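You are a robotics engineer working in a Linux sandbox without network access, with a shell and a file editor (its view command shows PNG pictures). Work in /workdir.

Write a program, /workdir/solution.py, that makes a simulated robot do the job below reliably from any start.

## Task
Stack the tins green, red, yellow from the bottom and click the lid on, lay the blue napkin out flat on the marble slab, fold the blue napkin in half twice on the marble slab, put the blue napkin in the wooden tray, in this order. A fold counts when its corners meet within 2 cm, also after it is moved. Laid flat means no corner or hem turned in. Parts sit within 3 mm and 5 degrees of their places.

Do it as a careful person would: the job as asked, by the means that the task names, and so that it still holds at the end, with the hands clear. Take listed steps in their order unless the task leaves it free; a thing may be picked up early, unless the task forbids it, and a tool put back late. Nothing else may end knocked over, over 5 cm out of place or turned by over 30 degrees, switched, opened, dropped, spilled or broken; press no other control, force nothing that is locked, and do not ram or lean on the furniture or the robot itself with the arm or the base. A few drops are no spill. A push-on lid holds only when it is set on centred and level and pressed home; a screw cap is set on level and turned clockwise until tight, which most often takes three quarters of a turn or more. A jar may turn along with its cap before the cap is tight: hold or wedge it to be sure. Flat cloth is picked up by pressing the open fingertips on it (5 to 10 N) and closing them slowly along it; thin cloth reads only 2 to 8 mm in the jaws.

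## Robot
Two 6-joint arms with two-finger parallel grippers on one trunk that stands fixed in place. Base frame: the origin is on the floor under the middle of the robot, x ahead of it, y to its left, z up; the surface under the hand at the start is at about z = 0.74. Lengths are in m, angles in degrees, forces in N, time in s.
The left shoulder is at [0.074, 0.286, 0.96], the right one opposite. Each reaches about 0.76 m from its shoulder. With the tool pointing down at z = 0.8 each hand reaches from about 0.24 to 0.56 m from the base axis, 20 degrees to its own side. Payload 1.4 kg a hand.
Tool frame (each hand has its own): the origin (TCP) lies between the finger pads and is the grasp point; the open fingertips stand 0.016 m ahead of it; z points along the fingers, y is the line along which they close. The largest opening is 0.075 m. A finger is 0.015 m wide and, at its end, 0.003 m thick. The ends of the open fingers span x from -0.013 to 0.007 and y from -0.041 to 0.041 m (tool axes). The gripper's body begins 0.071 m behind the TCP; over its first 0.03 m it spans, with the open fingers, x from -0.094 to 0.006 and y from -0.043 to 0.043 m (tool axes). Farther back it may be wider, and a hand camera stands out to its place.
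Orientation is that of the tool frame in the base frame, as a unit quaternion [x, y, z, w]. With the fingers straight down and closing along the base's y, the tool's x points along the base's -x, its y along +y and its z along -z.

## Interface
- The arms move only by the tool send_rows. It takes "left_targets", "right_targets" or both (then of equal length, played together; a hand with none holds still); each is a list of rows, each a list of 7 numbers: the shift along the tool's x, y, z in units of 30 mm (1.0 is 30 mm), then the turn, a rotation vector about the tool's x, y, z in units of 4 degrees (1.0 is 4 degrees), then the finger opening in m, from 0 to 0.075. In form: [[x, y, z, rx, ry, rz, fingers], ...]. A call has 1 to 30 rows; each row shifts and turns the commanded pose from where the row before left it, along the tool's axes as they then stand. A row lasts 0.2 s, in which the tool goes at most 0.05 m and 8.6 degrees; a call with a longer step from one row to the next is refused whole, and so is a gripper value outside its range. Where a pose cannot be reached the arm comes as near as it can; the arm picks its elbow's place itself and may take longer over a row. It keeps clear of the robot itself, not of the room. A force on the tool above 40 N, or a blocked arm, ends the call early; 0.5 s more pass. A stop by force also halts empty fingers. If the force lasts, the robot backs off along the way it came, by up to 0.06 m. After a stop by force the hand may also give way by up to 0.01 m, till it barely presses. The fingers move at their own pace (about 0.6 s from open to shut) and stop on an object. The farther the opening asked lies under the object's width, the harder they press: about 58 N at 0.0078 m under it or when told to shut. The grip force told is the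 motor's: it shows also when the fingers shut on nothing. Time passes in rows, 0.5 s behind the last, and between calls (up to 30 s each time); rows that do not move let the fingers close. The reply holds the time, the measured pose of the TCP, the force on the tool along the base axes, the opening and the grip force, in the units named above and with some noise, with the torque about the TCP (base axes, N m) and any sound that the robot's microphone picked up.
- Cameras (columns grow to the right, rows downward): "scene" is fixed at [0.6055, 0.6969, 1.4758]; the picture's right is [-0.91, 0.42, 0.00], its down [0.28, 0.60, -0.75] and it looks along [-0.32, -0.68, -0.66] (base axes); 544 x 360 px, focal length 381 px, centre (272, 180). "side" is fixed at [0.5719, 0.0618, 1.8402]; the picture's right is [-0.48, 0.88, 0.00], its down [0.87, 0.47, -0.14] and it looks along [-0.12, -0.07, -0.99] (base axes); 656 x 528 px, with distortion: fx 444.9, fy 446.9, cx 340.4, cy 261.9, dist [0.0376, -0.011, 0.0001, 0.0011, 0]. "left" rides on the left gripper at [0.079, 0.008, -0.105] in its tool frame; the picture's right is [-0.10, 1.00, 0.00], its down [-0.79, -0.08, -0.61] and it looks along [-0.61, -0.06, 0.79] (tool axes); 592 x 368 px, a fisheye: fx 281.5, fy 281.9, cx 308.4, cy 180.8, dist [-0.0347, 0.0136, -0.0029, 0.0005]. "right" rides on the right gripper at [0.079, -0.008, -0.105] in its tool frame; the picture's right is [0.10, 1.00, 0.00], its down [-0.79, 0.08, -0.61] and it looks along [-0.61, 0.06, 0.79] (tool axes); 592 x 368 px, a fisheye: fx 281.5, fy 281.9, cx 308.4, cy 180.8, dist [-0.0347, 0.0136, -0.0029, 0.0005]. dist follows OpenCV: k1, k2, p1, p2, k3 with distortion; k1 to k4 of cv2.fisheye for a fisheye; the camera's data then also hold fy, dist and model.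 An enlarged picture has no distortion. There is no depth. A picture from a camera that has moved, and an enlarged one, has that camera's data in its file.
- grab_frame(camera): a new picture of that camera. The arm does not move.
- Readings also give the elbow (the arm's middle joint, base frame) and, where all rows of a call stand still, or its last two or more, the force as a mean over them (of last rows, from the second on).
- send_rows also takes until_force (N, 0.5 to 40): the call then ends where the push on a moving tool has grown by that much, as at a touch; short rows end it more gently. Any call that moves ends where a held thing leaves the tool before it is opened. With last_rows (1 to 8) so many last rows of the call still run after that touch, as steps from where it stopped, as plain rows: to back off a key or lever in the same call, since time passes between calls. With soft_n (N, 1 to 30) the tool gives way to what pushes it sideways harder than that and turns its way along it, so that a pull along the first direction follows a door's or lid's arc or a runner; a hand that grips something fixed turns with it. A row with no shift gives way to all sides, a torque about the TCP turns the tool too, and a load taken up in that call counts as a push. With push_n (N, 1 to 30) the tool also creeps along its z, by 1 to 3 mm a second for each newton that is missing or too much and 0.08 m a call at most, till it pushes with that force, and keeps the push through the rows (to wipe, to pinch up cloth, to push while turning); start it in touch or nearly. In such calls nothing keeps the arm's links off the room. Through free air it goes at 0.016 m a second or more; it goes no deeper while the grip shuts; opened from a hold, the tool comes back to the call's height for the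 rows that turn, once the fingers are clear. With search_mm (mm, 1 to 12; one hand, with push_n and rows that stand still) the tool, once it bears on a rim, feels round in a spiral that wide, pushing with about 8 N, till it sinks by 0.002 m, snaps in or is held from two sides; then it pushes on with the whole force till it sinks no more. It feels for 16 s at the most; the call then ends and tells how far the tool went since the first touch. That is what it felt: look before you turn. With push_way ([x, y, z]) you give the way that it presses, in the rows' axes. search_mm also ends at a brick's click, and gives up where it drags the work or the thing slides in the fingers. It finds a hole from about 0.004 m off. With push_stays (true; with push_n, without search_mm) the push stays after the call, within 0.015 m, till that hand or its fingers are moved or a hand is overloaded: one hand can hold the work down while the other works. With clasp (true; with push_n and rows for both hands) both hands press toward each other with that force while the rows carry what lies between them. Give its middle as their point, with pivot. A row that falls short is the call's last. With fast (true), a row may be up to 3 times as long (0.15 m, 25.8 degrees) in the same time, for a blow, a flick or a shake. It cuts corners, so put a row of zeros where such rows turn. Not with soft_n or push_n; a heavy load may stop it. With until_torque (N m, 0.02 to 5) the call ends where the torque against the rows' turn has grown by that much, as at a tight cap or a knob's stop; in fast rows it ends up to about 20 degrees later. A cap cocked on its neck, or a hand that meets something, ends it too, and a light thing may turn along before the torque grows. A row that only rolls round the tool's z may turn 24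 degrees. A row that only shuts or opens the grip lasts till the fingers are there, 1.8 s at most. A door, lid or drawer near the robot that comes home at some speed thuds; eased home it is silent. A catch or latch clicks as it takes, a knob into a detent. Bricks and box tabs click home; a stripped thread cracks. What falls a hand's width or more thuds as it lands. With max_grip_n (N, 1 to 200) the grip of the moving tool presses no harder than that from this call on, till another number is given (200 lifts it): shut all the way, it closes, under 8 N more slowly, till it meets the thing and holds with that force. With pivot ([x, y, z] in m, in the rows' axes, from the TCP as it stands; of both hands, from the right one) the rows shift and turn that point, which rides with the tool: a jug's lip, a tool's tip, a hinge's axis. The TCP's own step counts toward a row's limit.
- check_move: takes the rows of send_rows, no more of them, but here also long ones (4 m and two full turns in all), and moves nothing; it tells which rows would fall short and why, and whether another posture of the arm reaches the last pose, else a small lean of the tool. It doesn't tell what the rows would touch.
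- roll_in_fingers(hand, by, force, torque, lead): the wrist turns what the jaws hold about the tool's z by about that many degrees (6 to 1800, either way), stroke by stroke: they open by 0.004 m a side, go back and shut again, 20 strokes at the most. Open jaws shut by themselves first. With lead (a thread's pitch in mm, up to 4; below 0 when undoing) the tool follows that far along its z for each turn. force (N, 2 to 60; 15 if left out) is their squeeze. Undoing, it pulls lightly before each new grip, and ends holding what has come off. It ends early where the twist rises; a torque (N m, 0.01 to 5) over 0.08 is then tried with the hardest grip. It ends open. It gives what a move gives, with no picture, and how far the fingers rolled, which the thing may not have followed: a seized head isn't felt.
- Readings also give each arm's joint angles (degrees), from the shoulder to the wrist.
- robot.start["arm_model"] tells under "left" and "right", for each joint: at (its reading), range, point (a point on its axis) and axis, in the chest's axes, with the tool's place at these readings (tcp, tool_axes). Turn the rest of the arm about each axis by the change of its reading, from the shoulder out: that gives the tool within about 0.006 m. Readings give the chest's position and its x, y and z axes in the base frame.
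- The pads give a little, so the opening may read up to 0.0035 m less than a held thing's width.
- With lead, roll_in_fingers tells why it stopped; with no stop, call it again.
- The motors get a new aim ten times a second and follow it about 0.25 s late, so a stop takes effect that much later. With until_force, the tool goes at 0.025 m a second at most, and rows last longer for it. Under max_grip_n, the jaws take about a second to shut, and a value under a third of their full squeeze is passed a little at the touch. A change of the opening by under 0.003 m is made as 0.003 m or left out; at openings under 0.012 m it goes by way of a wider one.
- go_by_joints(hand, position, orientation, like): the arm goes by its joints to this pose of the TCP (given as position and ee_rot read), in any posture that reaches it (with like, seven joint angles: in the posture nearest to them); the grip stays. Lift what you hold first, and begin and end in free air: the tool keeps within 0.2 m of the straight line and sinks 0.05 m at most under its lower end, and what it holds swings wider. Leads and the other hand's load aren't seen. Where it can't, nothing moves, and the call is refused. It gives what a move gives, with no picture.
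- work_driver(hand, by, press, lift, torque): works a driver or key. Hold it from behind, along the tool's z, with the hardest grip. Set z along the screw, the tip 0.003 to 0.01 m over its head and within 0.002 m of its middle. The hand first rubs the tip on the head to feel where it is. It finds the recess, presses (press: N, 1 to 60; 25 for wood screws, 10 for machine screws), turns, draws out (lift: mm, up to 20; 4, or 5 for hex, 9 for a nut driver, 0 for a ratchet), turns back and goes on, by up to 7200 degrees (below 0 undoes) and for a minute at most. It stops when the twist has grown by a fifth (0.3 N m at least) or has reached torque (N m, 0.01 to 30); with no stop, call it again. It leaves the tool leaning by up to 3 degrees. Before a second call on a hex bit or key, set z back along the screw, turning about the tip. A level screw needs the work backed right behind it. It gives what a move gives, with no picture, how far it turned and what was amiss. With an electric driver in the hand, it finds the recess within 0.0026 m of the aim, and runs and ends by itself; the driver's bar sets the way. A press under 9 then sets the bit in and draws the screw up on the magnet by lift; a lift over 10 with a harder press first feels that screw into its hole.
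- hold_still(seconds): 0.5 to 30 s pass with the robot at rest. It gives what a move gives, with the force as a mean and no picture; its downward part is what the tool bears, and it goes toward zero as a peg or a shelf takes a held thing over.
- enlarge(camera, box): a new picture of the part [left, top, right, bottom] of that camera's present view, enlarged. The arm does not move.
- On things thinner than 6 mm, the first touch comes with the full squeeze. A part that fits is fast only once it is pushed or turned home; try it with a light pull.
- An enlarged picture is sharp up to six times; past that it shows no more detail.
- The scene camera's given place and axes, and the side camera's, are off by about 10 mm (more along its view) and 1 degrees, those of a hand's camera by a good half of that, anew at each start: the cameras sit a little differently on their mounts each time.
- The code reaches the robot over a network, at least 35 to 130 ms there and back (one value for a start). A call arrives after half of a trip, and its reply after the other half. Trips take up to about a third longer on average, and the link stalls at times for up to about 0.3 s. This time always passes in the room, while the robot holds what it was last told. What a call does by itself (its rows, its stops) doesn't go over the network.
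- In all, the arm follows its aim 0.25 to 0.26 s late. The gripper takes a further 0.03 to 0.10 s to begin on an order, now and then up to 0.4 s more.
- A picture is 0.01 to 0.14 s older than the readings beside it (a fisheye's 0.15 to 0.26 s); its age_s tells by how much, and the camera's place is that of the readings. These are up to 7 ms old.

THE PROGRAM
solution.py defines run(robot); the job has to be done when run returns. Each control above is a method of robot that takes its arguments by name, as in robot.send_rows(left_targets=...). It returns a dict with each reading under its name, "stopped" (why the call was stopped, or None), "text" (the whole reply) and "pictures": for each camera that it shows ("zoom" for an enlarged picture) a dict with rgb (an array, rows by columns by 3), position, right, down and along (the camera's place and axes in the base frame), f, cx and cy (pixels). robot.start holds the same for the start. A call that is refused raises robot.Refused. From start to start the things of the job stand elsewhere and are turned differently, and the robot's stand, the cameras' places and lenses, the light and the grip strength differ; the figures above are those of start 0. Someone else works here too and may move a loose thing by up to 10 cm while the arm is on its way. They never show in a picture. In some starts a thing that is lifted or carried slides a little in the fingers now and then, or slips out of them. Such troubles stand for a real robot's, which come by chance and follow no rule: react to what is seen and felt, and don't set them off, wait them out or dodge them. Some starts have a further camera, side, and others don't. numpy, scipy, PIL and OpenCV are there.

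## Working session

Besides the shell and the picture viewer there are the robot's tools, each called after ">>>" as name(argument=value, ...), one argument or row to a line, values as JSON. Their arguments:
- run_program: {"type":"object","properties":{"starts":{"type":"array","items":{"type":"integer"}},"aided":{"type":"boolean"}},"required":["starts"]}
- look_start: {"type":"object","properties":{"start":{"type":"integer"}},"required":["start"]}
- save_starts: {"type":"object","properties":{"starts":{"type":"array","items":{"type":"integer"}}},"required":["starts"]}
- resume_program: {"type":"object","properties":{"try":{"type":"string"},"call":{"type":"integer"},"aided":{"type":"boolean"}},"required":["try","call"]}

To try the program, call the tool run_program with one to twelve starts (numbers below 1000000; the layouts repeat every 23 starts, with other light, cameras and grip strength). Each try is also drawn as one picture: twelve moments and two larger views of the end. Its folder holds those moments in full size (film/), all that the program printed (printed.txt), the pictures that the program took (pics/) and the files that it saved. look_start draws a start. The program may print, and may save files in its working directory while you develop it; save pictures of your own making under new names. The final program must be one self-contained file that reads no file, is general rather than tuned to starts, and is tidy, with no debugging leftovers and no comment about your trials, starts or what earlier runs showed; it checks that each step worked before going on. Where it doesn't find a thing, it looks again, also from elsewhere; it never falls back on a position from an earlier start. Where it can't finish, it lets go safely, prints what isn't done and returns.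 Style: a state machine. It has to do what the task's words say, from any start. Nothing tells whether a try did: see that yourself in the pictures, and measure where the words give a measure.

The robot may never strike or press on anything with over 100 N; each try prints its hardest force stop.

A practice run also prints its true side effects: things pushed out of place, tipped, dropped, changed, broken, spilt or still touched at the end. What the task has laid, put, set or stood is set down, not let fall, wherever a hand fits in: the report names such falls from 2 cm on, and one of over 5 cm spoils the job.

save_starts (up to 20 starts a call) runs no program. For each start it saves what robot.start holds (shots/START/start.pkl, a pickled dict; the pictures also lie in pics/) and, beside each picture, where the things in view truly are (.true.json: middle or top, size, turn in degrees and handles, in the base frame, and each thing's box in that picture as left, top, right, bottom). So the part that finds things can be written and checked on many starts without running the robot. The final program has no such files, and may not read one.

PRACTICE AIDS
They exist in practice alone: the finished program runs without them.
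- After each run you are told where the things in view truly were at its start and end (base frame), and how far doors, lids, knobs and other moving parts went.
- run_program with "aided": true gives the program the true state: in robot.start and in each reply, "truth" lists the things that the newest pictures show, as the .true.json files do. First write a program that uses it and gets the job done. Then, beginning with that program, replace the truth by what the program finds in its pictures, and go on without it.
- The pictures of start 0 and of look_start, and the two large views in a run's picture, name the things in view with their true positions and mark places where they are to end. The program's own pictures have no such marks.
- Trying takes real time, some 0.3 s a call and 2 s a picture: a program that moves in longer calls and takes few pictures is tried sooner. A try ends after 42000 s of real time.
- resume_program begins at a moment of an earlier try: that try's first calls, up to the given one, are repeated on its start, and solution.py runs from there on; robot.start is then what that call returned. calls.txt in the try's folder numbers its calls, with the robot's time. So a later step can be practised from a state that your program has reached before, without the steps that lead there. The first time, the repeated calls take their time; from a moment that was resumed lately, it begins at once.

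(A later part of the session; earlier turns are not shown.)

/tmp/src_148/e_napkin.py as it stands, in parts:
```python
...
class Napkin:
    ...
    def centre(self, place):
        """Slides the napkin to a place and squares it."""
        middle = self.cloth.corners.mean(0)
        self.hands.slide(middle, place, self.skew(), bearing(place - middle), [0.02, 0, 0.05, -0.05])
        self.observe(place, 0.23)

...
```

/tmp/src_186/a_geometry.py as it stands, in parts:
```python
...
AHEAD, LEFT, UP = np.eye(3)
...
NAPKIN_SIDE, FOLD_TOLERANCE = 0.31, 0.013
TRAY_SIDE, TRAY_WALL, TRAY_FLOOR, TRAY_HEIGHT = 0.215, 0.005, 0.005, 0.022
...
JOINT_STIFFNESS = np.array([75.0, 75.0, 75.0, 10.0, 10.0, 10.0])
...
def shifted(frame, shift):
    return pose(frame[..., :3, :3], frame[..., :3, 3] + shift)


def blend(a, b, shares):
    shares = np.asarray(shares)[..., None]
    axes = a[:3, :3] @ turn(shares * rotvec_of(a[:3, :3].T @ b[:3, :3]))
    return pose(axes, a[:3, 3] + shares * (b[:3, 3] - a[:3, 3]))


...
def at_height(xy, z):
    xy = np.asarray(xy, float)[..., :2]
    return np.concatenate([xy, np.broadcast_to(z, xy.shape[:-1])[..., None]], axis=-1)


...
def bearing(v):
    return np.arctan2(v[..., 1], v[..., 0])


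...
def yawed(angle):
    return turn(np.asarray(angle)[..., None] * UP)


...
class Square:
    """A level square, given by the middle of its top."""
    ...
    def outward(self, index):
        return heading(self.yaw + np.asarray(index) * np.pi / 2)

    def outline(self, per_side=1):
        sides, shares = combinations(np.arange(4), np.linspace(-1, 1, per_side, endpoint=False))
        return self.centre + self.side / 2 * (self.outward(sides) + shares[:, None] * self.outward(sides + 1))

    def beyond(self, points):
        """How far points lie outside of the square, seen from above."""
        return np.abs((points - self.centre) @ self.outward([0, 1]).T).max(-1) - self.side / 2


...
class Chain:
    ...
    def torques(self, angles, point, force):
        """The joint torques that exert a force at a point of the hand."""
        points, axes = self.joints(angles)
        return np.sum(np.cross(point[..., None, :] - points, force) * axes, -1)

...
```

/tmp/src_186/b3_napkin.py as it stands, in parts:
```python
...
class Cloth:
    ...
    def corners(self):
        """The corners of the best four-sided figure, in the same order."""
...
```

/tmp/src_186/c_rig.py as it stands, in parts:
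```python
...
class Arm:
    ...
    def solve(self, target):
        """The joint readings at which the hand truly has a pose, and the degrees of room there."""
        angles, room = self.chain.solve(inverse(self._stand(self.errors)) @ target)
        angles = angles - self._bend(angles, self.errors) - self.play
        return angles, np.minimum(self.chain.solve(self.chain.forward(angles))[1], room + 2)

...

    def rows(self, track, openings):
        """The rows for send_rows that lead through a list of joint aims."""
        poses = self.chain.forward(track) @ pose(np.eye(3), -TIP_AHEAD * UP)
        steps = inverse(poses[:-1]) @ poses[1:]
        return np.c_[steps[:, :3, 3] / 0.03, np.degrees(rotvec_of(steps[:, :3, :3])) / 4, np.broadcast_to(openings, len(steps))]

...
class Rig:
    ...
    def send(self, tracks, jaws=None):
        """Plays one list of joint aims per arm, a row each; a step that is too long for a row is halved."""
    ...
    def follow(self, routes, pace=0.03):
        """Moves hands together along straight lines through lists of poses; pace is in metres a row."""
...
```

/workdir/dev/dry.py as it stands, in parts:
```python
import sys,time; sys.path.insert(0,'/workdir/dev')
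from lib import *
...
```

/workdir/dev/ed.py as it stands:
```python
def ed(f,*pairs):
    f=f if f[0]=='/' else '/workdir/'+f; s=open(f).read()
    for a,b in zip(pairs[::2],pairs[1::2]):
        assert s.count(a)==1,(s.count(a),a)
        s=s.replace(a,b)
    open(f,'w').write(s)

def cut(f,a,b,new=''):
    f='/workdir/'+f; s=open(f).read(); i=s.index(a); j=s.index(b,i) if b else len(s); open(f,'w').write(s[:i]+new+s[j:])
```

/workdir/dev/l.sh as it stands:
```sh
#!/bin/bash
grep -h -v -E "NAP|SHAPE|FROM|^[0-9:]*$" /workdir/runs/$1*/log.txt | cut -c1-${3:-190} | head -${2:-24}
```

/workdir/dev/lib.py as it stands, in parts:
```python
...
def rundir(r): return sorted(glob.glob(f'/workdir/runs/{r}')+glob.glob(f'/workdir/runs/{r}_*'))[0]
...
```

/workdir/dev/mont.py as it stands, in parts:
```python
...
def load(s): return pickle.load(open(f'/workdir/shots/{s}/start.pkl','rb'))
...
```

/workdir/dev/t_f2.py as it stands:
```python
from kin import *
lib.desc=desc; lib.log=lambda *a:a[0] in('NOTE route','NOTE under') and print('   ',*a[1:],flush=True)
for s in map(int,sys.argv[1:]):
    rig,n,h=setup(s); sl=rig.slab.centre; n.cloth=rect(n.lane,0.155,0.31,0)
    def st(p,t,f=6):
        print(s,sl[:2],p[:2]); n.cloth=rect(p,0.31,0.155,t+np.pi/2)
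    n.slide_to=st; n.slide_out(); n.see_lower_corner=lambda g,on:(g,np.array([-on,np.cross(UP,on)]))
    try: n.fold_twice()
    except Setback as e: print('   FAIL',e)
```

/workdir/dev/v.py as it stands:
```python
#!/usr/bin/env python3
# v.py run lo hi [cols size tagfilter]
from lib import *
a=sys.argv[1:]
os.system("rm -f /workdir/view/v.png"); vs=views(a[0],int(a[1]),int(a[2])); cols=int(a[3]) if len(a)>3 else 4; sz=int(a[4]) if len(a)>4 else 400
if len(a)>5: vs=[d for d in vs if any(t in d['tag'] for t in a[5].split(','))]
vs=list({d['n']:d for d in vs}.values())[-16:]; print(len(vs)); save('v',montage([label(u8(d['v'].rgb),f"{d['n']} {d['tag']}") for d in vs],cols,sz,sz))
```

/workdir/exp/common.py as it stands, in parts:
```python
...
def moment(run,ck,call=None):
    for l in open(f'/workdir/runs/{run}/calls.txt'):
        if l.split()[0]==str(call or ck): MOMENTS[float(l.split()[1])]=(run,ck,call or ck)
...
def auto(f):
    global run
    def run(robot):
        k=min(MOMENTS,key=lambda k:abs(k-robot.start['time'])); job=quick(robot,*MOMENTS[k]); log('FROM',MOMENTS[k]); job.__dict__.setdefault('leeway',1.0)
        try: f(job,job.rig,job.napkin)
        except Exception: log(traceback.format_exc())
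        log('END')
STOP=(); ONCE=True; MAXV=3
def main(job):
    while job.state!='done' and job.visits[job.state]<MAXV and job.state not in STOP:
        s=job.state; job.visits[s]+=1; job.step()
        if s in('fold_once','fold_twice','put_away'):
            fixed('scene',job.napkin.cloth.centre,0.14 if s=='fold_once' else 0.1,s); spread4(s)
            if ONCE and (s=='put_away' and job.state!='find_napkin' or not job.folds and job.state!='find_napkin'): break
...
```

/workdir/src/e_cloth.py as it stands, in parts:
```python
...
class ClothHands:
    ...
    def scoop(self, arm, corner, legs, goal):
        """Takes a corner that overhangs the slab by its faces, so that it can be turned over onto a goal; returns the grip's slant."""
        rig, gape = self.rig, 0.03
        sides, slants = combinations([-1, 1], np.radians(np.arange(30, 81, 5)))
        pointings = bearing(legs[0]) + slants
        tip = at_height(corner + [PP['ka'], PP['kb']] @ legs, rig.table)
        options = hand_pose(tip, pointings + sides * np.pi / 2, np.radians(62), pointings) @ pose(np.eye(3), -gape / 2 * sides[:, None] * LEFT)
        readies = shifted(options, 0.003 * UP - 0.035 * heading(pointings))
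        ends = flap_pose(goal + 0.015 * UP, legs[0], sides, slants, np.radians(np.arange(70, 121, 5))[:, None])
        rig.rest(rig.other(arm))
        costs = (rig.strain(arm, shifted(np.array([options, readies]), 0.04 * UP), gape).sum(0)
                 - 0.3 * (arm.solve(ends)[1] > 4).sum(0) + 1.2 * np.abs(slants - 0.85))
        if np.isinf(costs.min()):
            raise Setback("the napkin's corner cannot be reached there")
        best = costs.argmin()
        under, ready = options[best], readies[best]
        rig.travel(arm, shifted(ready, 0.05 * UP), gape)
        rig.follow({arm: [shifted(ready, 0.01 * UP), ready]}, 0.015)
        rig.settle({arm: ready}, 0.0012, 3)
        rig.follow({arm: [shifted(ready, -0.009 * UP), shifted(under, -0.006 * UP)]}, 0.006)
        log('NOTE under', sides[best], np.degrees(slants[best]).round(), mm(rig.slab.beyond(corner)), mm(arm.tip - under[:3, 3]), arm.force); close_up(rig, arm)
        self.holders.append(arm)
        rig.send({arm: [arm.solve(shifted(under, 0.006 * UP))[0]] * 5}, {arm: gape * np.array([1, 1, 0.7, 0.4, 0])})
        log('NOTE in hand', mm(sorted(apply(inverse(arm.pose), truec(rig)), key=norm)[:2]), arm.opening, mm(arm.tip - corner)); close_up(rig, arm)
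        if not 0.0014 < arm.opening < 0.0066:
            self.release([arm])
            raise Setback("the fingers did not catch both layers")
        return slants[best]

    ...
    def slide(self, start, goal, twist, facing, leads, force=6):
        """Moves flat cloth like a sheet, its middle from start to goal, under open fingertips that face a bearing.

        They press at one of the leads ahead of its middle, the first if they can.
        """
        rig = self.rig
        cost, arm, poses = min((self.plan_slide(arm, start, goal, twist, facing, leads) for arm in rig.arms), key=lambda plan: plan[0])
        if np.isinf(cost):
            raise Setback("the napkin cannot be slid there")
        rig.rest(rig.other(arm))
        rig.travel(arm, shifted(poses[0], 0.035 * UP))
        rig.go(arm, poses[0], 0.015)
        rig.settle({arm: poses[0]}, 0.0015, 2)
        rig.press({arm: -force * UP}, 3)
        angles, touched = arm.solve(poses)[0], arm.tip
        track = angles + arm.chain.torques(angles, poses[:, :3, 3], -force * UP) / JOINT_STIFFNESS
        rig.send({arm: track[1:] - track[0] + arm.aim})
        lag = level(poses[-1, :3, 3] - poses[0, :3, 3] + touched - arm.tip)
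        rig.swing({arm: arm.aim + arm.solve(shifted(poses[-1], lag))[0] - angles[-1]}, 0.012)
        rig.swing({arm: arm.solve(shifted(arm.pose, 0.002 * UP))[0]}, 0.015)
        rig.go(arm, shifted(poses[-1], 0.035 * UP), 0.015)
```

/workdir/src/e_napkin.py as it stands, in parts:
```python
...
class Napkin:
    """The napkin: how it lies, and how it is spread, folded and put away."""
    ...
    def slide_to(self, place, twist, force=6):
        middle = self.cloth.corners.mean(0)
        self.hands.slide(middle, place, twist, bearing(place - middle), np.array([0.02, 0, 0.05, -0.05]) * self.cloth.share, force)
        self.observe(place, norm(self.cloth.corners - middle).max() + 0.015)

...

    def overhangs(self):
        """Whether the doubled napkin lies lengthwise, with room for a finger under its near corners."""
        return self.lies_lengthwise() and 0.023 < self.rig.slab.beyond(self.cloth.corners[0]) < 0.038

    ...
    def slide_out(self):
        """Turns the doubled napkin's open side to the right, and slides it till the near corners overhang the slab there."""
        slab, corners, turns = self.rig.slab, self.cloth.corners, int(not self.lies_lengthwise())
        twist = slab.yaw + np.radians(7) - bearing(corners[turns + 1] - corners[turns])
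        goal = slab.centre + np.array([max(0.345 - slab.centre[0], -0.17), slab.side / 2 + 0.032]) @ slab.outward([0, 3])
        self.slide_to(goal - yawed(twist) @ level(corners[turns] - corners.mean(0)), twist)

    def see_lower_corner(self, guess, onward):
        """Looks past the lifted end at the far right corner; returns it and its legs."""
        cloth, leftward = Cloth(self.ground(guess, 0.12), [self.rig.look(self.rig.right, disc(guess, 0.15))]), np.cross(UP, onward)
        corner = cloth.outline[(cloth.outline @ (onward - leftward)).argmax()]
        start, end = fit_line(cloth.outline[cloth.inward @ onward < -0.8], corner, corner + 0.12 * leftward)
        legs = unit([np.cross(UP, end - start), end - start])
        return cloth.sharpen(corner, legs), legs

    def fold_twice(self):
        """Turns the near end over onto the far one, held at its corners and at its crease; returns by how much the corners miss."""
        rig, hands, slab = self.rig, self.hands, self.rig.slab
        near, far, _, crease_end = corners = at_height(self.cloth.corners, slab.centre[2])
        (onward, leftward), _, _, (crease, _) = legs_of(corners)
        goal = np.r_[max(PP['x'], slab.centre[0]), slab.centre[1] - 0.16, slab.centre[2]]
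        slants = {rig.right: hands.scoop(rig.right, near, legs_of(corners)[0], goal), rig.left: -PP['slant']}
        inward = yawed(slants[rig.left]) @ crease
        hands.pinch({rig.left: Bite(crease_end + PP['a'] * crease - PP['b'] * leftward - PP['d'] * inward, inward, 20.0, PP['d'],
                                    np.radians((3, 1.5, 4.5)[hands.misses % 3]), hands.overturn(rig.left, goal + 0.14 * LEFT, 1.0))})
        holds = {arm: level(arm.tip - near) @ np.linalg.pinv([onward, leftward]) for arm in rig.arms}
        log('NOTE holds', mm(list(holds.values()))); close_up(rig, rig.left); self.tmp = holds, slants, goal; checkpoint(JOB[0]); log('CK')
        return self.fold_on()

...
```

View /workdir/view/v.png

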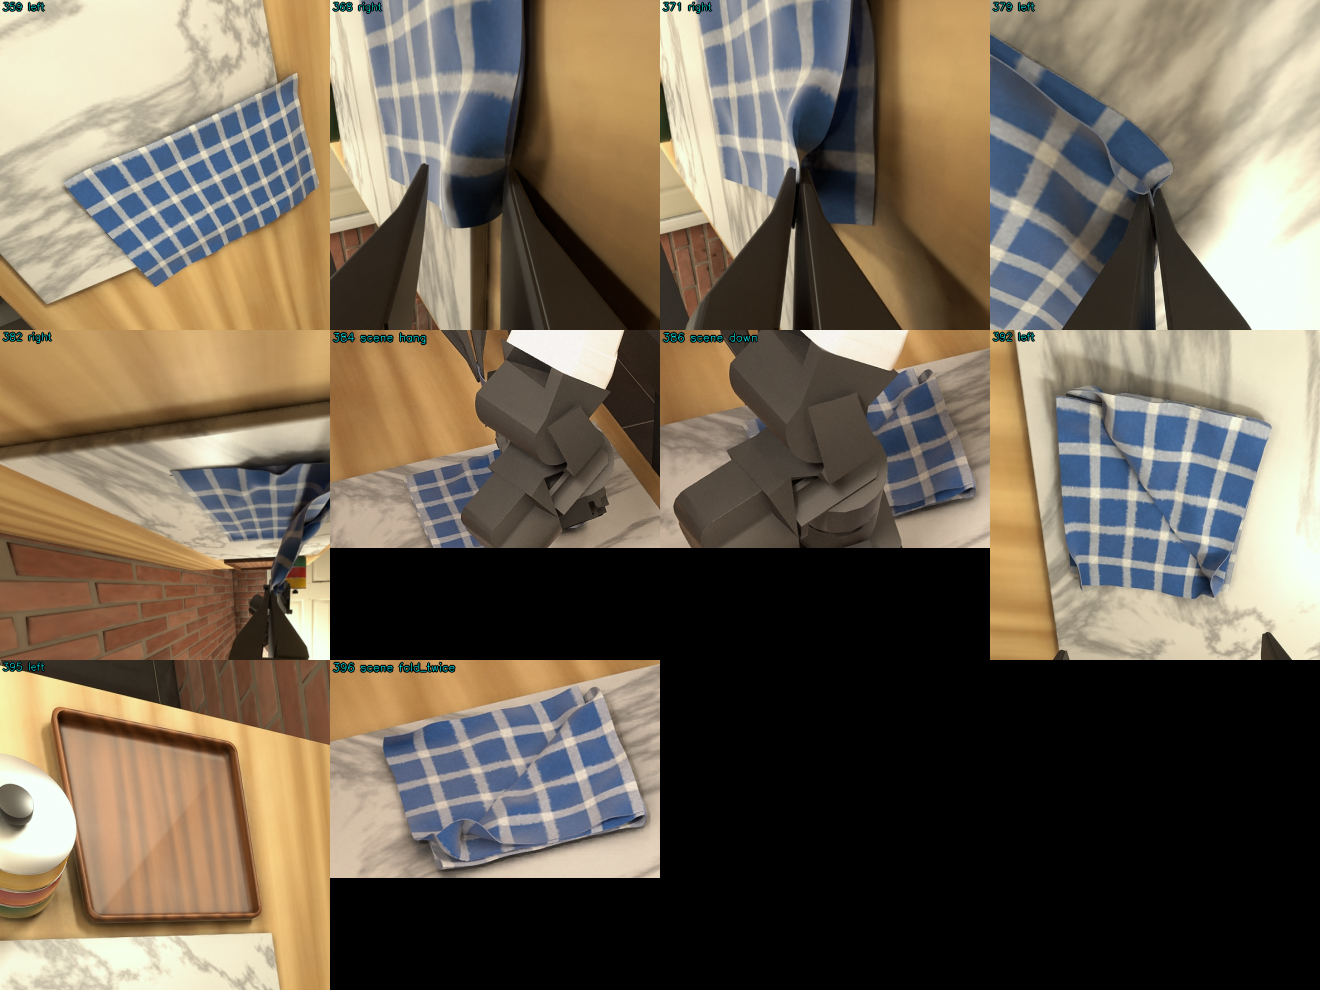

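```bash
cd /workdir && cat > /tmp/e.py <<'EOF'
import sys; sys.path.insert(0,'/workdir/dev')
from ed import *
ed('src/e_napkin.py','np.radians(7)','np.radians(30)','max(0.345 - slab.centre[0], -0.17), slab.side / 2 + 0.032','max(0.36 - slab.centre[0], -0.1), slab.side / 2 + 0.02',
 '0.023 < self.rig.slab.beyond(self.cloth.corners[0]) < 0.038','0.015 < self.rig.slab.beyond(self.cloth.corners[0]) < 0.024','slab.centre[1] - 0.16,','slab.centre[1] - 0.12,')
ed('src/c_rig.py','''    def rows(self''','''    def pushing(self, targets, force):
        """The aims with which the soft joints exert a force at the fingertips in these poses."""
        angles = self.solve(targets)[0]
        return angles + self.chain.torques(angles, targets[..., :3, 3], force) / JOINT_STIFFNESS

    def rows(self''')
ed('src/e_cloth.py','''        angles, touched = arm.solve(poses)[0], arm.tip
        track = angles + arm.chain.torques(angles, poses[:, :3, 3], -force * UP) / JOINT_STIFFNESS
''','''        track, touched = arm.pushing(poses, -force * UP), arm.tip
''','arm.aim + arm.solve(shifted(poses[-1], lag))[0] - angles[-1]','arm.aim + arm.pushing(shifted(poses[-1], lag), -force * UP) - track[-1]',
'''        rig.follow({arm: [shifted(ready, -0.009 * UP), shifted(under, -0.006 * UP)]}, 0.006)
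''','''        rig.send({arm: arm.pushing(blend(shifted(ready, -0.004 * UP), under, np.linspace(0, 1, 7)), -3 * UP)})
''')
EOF
python3 /tmp/e.py; cd dev; python3 t_f2.py 15 0 9 17 16 4 5 7 11 2>&1 | grep -v " > " | cut -c1-40 | paste - -; cd ..; cat > exp/k.py <<'EOF'
moment('187_start15',362); STOP=('line_up','draw_out','lay_flat'); FOLD_TOLERANCE=1
def f(job,rig,n): job.visits.clear(); job.visits['fold_twice']=2; job.state='slide_out'; main(job)
Napkin.locate_tray=lambda n:setattr(n.rig,'tray',Square(np.array([0.468,0.6,0.762]),0.02,TRAY_SIDE))
auto(f)
EOF
dev/x.sh exp/common.py exp/k.py
```

```text
15 [0.41 0.29] [0.4555 0.2296]	    1 45.0 20 [-11, -14, -28] [ 0.4  0.3
0 [ 0.46 -0.06] [ 0.4555 -0.1204]	    -1 30.0 20 [-3, -3, -11] [ 0.  -0.9 
9 [ 0.36 -0.06] [ 0.4555 -0.1204]	    -1 30.0 20 [-3, -3, -11] [ 0.4 -1.  
17 [ 0.51 -0.11] [ 0.5055 -0.1704]	    -1 30.0 20 [-4, -3, -12] [-0.3  0.3 
16 [ 0.51 -0.01] [ 0.5055 -0.0704]	    -1 35.0 20 [-4, -3, -12] [-0.3 -0.6 
4 [0.36 0.14] [0.4555 0.0796]	    -1 45.0 20 [-5, -5, -13] [-0.1  0.3 
5 [0.41 0.19] [0.4555 0.1296]	    -1 50.0 20 [-5, -6, -15] [-0.1 -1.1 
7 [0.46 0.29] [0.4555 0.2296]	    1 45.0 20 [-11, -14, -28] [-0.3 -0.2
11 [0.36 0.24] [0.4555 0.1796]	    -1 45.0 20 [-7, -8, -18] [ 0.1 -0.1 
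```

>>> resume_program(
  try="187_start15",
  call=362,
  aided=true,
)

```text
start 15: the program ran to its end; ended at 582 s after 41 calls; force stops 0; side effects: none; picture: runs/191_start15/film.png
truly, at the start (base frame, m): green tiffin tin middle [0.295, 0.54, 0.763], turned -90.0 degrees; red tiffin tin middle [0.307, 0.056, 0.763], turned -113.0 degrees; yellow tiffin tin middle [0.277, 0.66, 0.763], turned 119.0 degrees; tiffin lid middle [0.272, -0.083, 0.754], turned 131.0 degrees; blue napkin middle [0.556, 0.024, 0.76], its own corners [[0.559, 0.053, 0.741], [0.631, -0.002, 0.742], [0.59, 0.061, 0.778], [0.464, 0.024, 0.741]], 21% lying open; marble slab top [0.41, 0.29, 0.75], turned -90.0 degrees; lunch tray top [0.468, 0.6, 0.745], turned -89.0 degrees; wooden tray middle [0.468, 0.6, 0.751], turned -89.0 degrees
truly, at the end (base frame, m): green tiffin tin middle [0.295, 0.54, 0.763], turned -90.0 degrees; red tiffin tin middle [0.295, 0.541, 0.803], turned -43.0 degrees; yellow tiffin tin middle [0.295, 0.542, 0.843], turned 121.0 degrees; tiffin lid middle [0.295, 0.542, 0.874], turned -148.0 degrees; blue napkin middle [0.451, 0.231, 0.752], its own corners [[0.621, 0.251, 0.741], [0.62, 0.245, 0.741], [0.355, 0.087, 0.752], [0.354, 0.092, 0.751]], 49% lying open; marble slab top [0.41, 0.29, 0.75], turned -90.0 degrees; lunch tray top [0.468, 0.6, 0.745], turned -89.0 degrees
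```

```bash
cd /workdir/dev && ./l.sh 191; python3 v.py 191 340 999 4 330
```

```text
[376 545s 44r]   seen slide_to 2 share 0.52 hem [0.16] open 0.49
[376 545s 44r] STATE -> slide_out
[391 566s 86r]   seen slide_to 2 share 0.52 hem [0.16] open 0.5
[391 566s 86r] STATE -> slide_out
[403 582s 118r]   seen slide_to 1 share 0.51 hem [0.16] open 0.49
[403 582s 118r] STATE -> slide_out
[403 582s 118r] END
5
```

View /workdir/view/v.png

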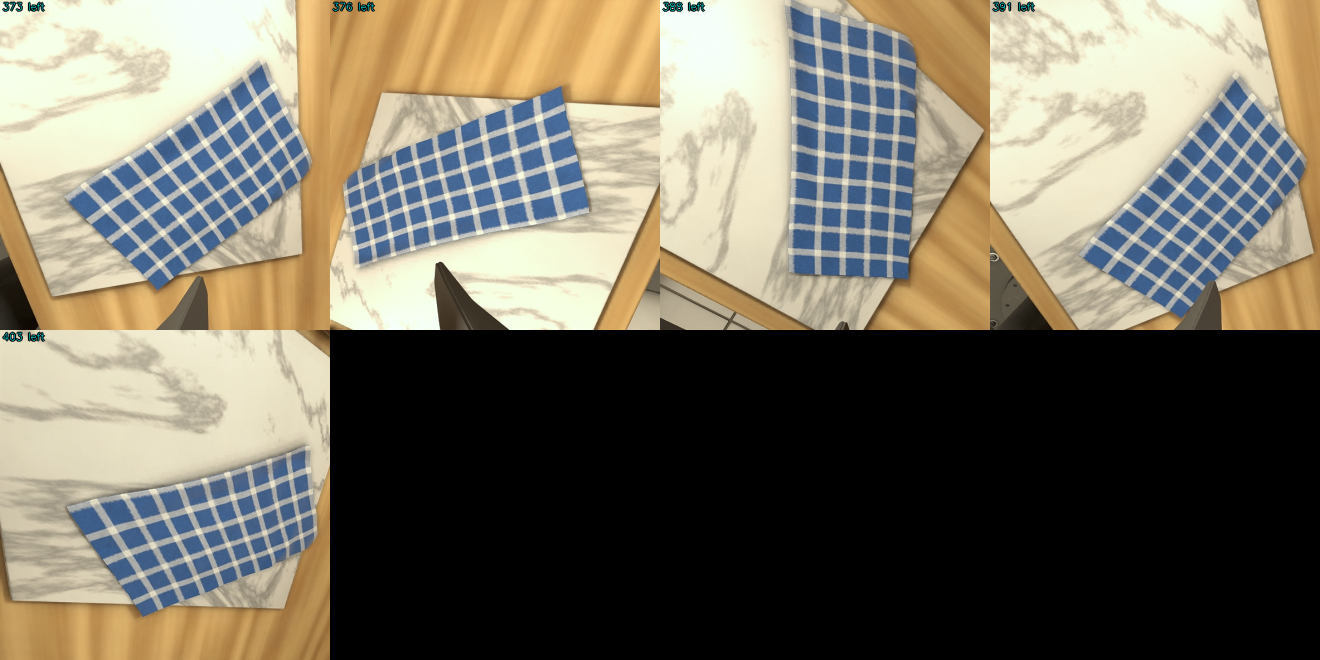

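```bash
cd /workdir/dev && cat > ck.py <<'EOF'
from lib import *
import lib
mm=lambda x:(np.array(x)*1e3).round().astype(int).tolist()
class U(pickle.Unpickler):
    def persistent_load(s,name): return getattr(lib,name)
def ck(run,n): return U(open(rundir(str(run))+f'/ck/{n:04d}.pkl','rb')).load()
def tc(job,T): sl=job.rig.slab; return sl.centre+(np.array(T['blue napkin']['own_corners'])-T['marble slab']['top'])@yawed(sl.yaw).T
EOF
python3 -c "
from ck import *
for n in(376,391,403):
    j,T=ck(191,n); c=j.napkin.cloth; print(mm(c.corners),mm(tc(j,T)),mm(j.rig.slab.beyond(c.corners[0])),mm(j.rig.slab.beyond(tc(j,T)[2])),mm(j.rig.slab.beyond(c.outline[c.outline[:,0]<0.45]).max()))
"; grep -n "def best_square" -A22 ../src/b1_view.py | head -5; sed -n 1,75p ../src/b1_view.py
```

```text
[[273, 227, 750], [353, 91, 750], [620, 244, 750], [545, 379, 750]] [[621, 253, 741], [620, 247, 741], [353, 91, 753], [352, 96, 752]] -47 16 16
[[274, 227, 750], [354, 91, 750], [620, 244, 750], [546, 379, 750]] [[622, 253, 741], [620, 247, 741], [353, 91, 753], [352, 96, 752]] -48 16 16
[[276, 223, 750], [357, 89, 750], [621, 243, 750], [548, 374, 750]] [[622, 253, 741], [621, 247, 741], [356, 89, 752], [355, 94, 751]] -51 18 20
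97:def best_square(plan, votes, side):
98-    """The square with most votes inside and fewest around it, after its score (1 at best)."""
99-    best = (-np.inf, None)
100-    for yaw in np.radians(np.arange(-45, 45, 3)):
101-        patch = Plan(np.zeros(3), round(0.9 * side / plan.cell) * plan.cell, plan.cell)


# ---------------------------------------------------------------- pictures

class View:
    """A picture with its lens and the pose from which it was taken."""

    def __init__(self, picture, balance=(1, 1, 1)):
        self.rgb = np.asarray(picture["rgb"] * np.asarray(balance), np.float32)
        self.glare = 240 * balance[0]
        self.size = np.array(self.rgb.shape[1::-1])
        self.focal = np.array([picture["f"], picture.get("fy", picture["f"])])
        self.centre = np.array([picture["cx"], picture["cy"]]) - 0.5
        self.fisheye = [*picture["dist"][::-1], 1] if picture.get("model") == "fisheye" else None
        axes = np.c_[picture["right"], picture["down"], picture["along"]]
        self.frame = pose(turn(rotvec_of(axes)), picture["position"])
        self.free = np.ones(self.rgb.shape[:2], np.uint8)

    @property
    def eye(self):
        return self.frame[:3, 3]

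    def pixels(self, local):
        if self.fisheye is None:
            return local[..., :2] / np.maximum(local[..., 2:], 1e-3) * self.focal + self.centre
        angle = np.arctan2(norm(local[..., :2]), local[..., 2])
        bent = angle * np.polyval(self.fisheye, angle ** 2)
        return unit(local[..., :2]) * bent[..., None] * self.focal + self.centre

    def project(self, points):
        return self.pixels(apply(inverse(self.frame), points))

    def rays(self, pixels):
        """Directions in the camera's axes."""
        plane = (np.asarray(pixels, float) - self.centre) / self.focal
        if self.fisheye is None:
            return unit(at_height(plane, 1.0))
        angles = np.linspace(0, 1.5, 400)
        angle = np.interp(norm(plane), angles * np.polyval(self.fisheye, angles ** 2), angles)
        return at_height(unit(plane) * np.sin(angle)[..., None], np.cos(angle))

    def read(self, pixels, image=None):
        image = self.rgb if image is None else image
        places = np.clip(pixels, -9, 3e4).astype(np.float32).reshape(-1, pixels.shape[-2], 2)
        return cv2.remap(image, places, None, cv2.INTER_LINEAR).reshape(pixels.shape[:-1] + image.shape[2:])

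    def sample(self, points, image=None):
        return self.read(self.project(points), image)

    def shows(self, points):
        return self.sample(points, self.free) > 0

    def cover(self, points):
        """Marks what lies behind the convex body with these corners as hidden."""
        local = apply(inverse(self.frame), points)
        local = local[local[:, 2] > 0.01]
        if len(local) > 2:
            cv2.fillConvexPoly(self.free, cv2.convexHull(self.pixels(local).round().astype(np.int32)), 0)


class Plan:
    """A square grid on a level plane, for looking at pictures from above."""

    def __init__(self, centre, reach, cell):
        self.cell = cell
        self.origin = np.asarray(centre) - [reach, reach, 0]
        count = int(round(2 * reach / cell)) + 1
        self.points = self.place(np.dstack(np.meshgrid(np.arange(count), np.arange(count))))

    def place(self, cells):
        return self.origin + level(np.asarray(cells) * self.cell)

    def cells(self, points):
        return (points - self.origin)[..., :2] / self.cell
```

```bash
cd /workdir && cat > /tmp/e.py <<'EOF'
import sys; sys.path.insert(0,'/workdir/dev')
from ed import *
cut('src/e_napkin.py','    def overhangs(self','    def see_lower_corner','''    @property
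    def strip(self):
        """The doubled napkin's corners on the slab's level: first its open side, which faces ahead or to the right."""
        corners = at_height(self.cloth.corners, self.rig.slab.centre[2])
        return np.roll(corners, -np.argmax((np.roll(corners, -1, 0) - corners) @ (AHEAD + LEFT)), 0)

    def overhangs(self):
        """Whether the doubled napkin's near corners stick out from the slab enough for a grip, and too little to droop."""
        near, far = self.strip[:2]
        return 0.016 < self.rig.slab.beyond(near) < 0.026 and abs(bearing(far - near) - 0.5) < 0.2

    def slide_out(self):
        """Turns the doubled napkin askew, and slides it till its near corners overhang the slab's right edge."""
        slab, corners = self.rig.slab, self.strip
        twist = slab.yaw + np.radians(30) - bearing(corners[1] - corners[0])
        goal = slab.centre + np.array([max(0.36 - slab.centre[0], -0.1), slab.side / 2 + 0.024]) @ slab.outward([0, 3])
        self.slide_to(goal - yawed(twist) @ (corners[0] - corners.mean(0)), twist)

''')
ed('src/e_napkin.py','corners = at_height(self.cloth.corners, slab.centre[2])\n        (onward','corners = self.strip\n        (onward')
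EOF
python3 /tmp/e.py; sed -i "s/moment('187_start15',362)/moment('191_start15',403)/; s/job.state='slide_out'/job.state='fold_twice'/" exp/k.py; dev/x.sh exp/common.py exp/k.py
```

```text
(no output)
```

>>> resume_program(
  try="191_start15",
  call=403,
  aided=true,
)

```text
start 15: the program ran to its end; ended at 638 s after 37 calls; force stops 0; side effects: none; picture: runs/192_start15/film.png
truly, at the start (base frame, m): green tiffin tin middle [0.295, 0.54, 0.763], turned -90.0 degrees; red tiffin tin middle [0.307, 0.056, 0.763], turned -113.0 degrees; yellow tiffin tin middle [0.277, 0.66, 0.763], turned 119.0 degrees; tiffin lid middle [0.272, -0.083, 0.754], turned 131.0 degrees; blue napkin middle [0.556, 0.024, 0.76], its own corners [[0.559, 0.053, 0.741], [0.631, -0.002, 0.742], [0.59, 0.061, 0.778], [0.464, 0.024, 0.741]], 21% lying open; marble slab top [0.41, 0.29, 0.75], turned -90.0 degrees; lunch tray top [0.468, 0.6, 0.745], turned -89.0 degrees; wooden tray middle [0.468, 0.6, 0.751], turned -89.0 degrees
truly, at the end (base frame, m): green tiffin tin middle [0.295, 0.54, 0.763], turned -90.0 degrees; red tiffin tin middle [0.295, 0.541, 0.803], turned -43.0 degrees; yellow tiffin tin middle [0.295, 0.542, 0.843], turned 121.0 degrees; tiffin lid middle [0.295, 0.542, 0.874], turned -148.0 degrees; blue napkin middle [0.394, 0.244, 0.755], its own corners [[0.475, 0.176, 0.751], [0.472, 0.171, 0.751], [0.478, 0.193, 0.768], [0.458, 0.178, 0.773]], 25% lying open; marble slab top [0.41, 0.29, 0.75], turned -90.0 degrees; lunch tray top [0.468, 0.6, 0.745], turned -89.0 degrees
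```

```bash
cd /workdir/dev && ./l.sh 192; python3 v.py 192 340 999 4 330
```

```text
[409 594s 8r] NOTE under -1 45.0 18 [8, -12, 1] [-1.6 -6.3  6.5]
[412 598s 17r] NOTE in hand [[12, 0, -17], [10, 1, -22]] 0.0021 [14, 22, 10]
[421 610s 62r]   drawn [('left', 2.1, [23, -11, 2], 'yaw -110 z [ 0.07 -0.04 -1.  ]')]
[421 610s 62r] NOTE holds [[22, 129], [23, 12]]
[423 612s 67r] CK
[423 612s 67r] NOTE route l yaw -110 z [ 0.07 -0.04 -1.  ] > yaw -81 z [-0.15 -0.37 -0.91] yaw -82 z [ 0.02 -0.54 -0.84] yaw -80 z [-0.01 -0.67 -0.74] room 10 r yaw -15 z [ 0.23  0.84 -0.48]
[426 618s 89r] NOTE lower [-29, -7, 0] [[40, 10, 1], [44, 15, 1]] [167.  77.]
[428 618s 92r] NOTE route l yaw -80 z [-0.02 -0.66 -0.75] > yaw -80 z [-0.18 -0.68 -0.71] yaw -91 z [-0.3  -0.51 -0.8 ] yaw -91 z [-0.3  -0.51 -0.8 ] room 12 r yaw -54 z [ 0.3   0.82 -0.49] 
[430 621s 105r] REL down [[2, 5, 1], [0, 0, 1], [-64, 4, 42], [-65, 9, 39]] max3 78 max2 67 ref [474, 175] top 42
[430 621s 105r] NOTE tips [-12, 21, 22] [5, 133, 11]
[430 621s 105r]   release at [2.1, 1.8]
[439 638s 128r]   seen fold_on 2 share 0.27 hem [0.161] open 0.25
[439 638s 128r]   RESULT fold_twice 0.0
[439 638s 128r] STATE -> line_up
[440 638s 129r] SPREAD fold_twice [6, 24, 28, 28, 27, 25] [[475, 176, 1], [472, 171, 1], [478, 193, 18], [458, 178, 23]] top 26
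[440 638s 129r] END
9
```

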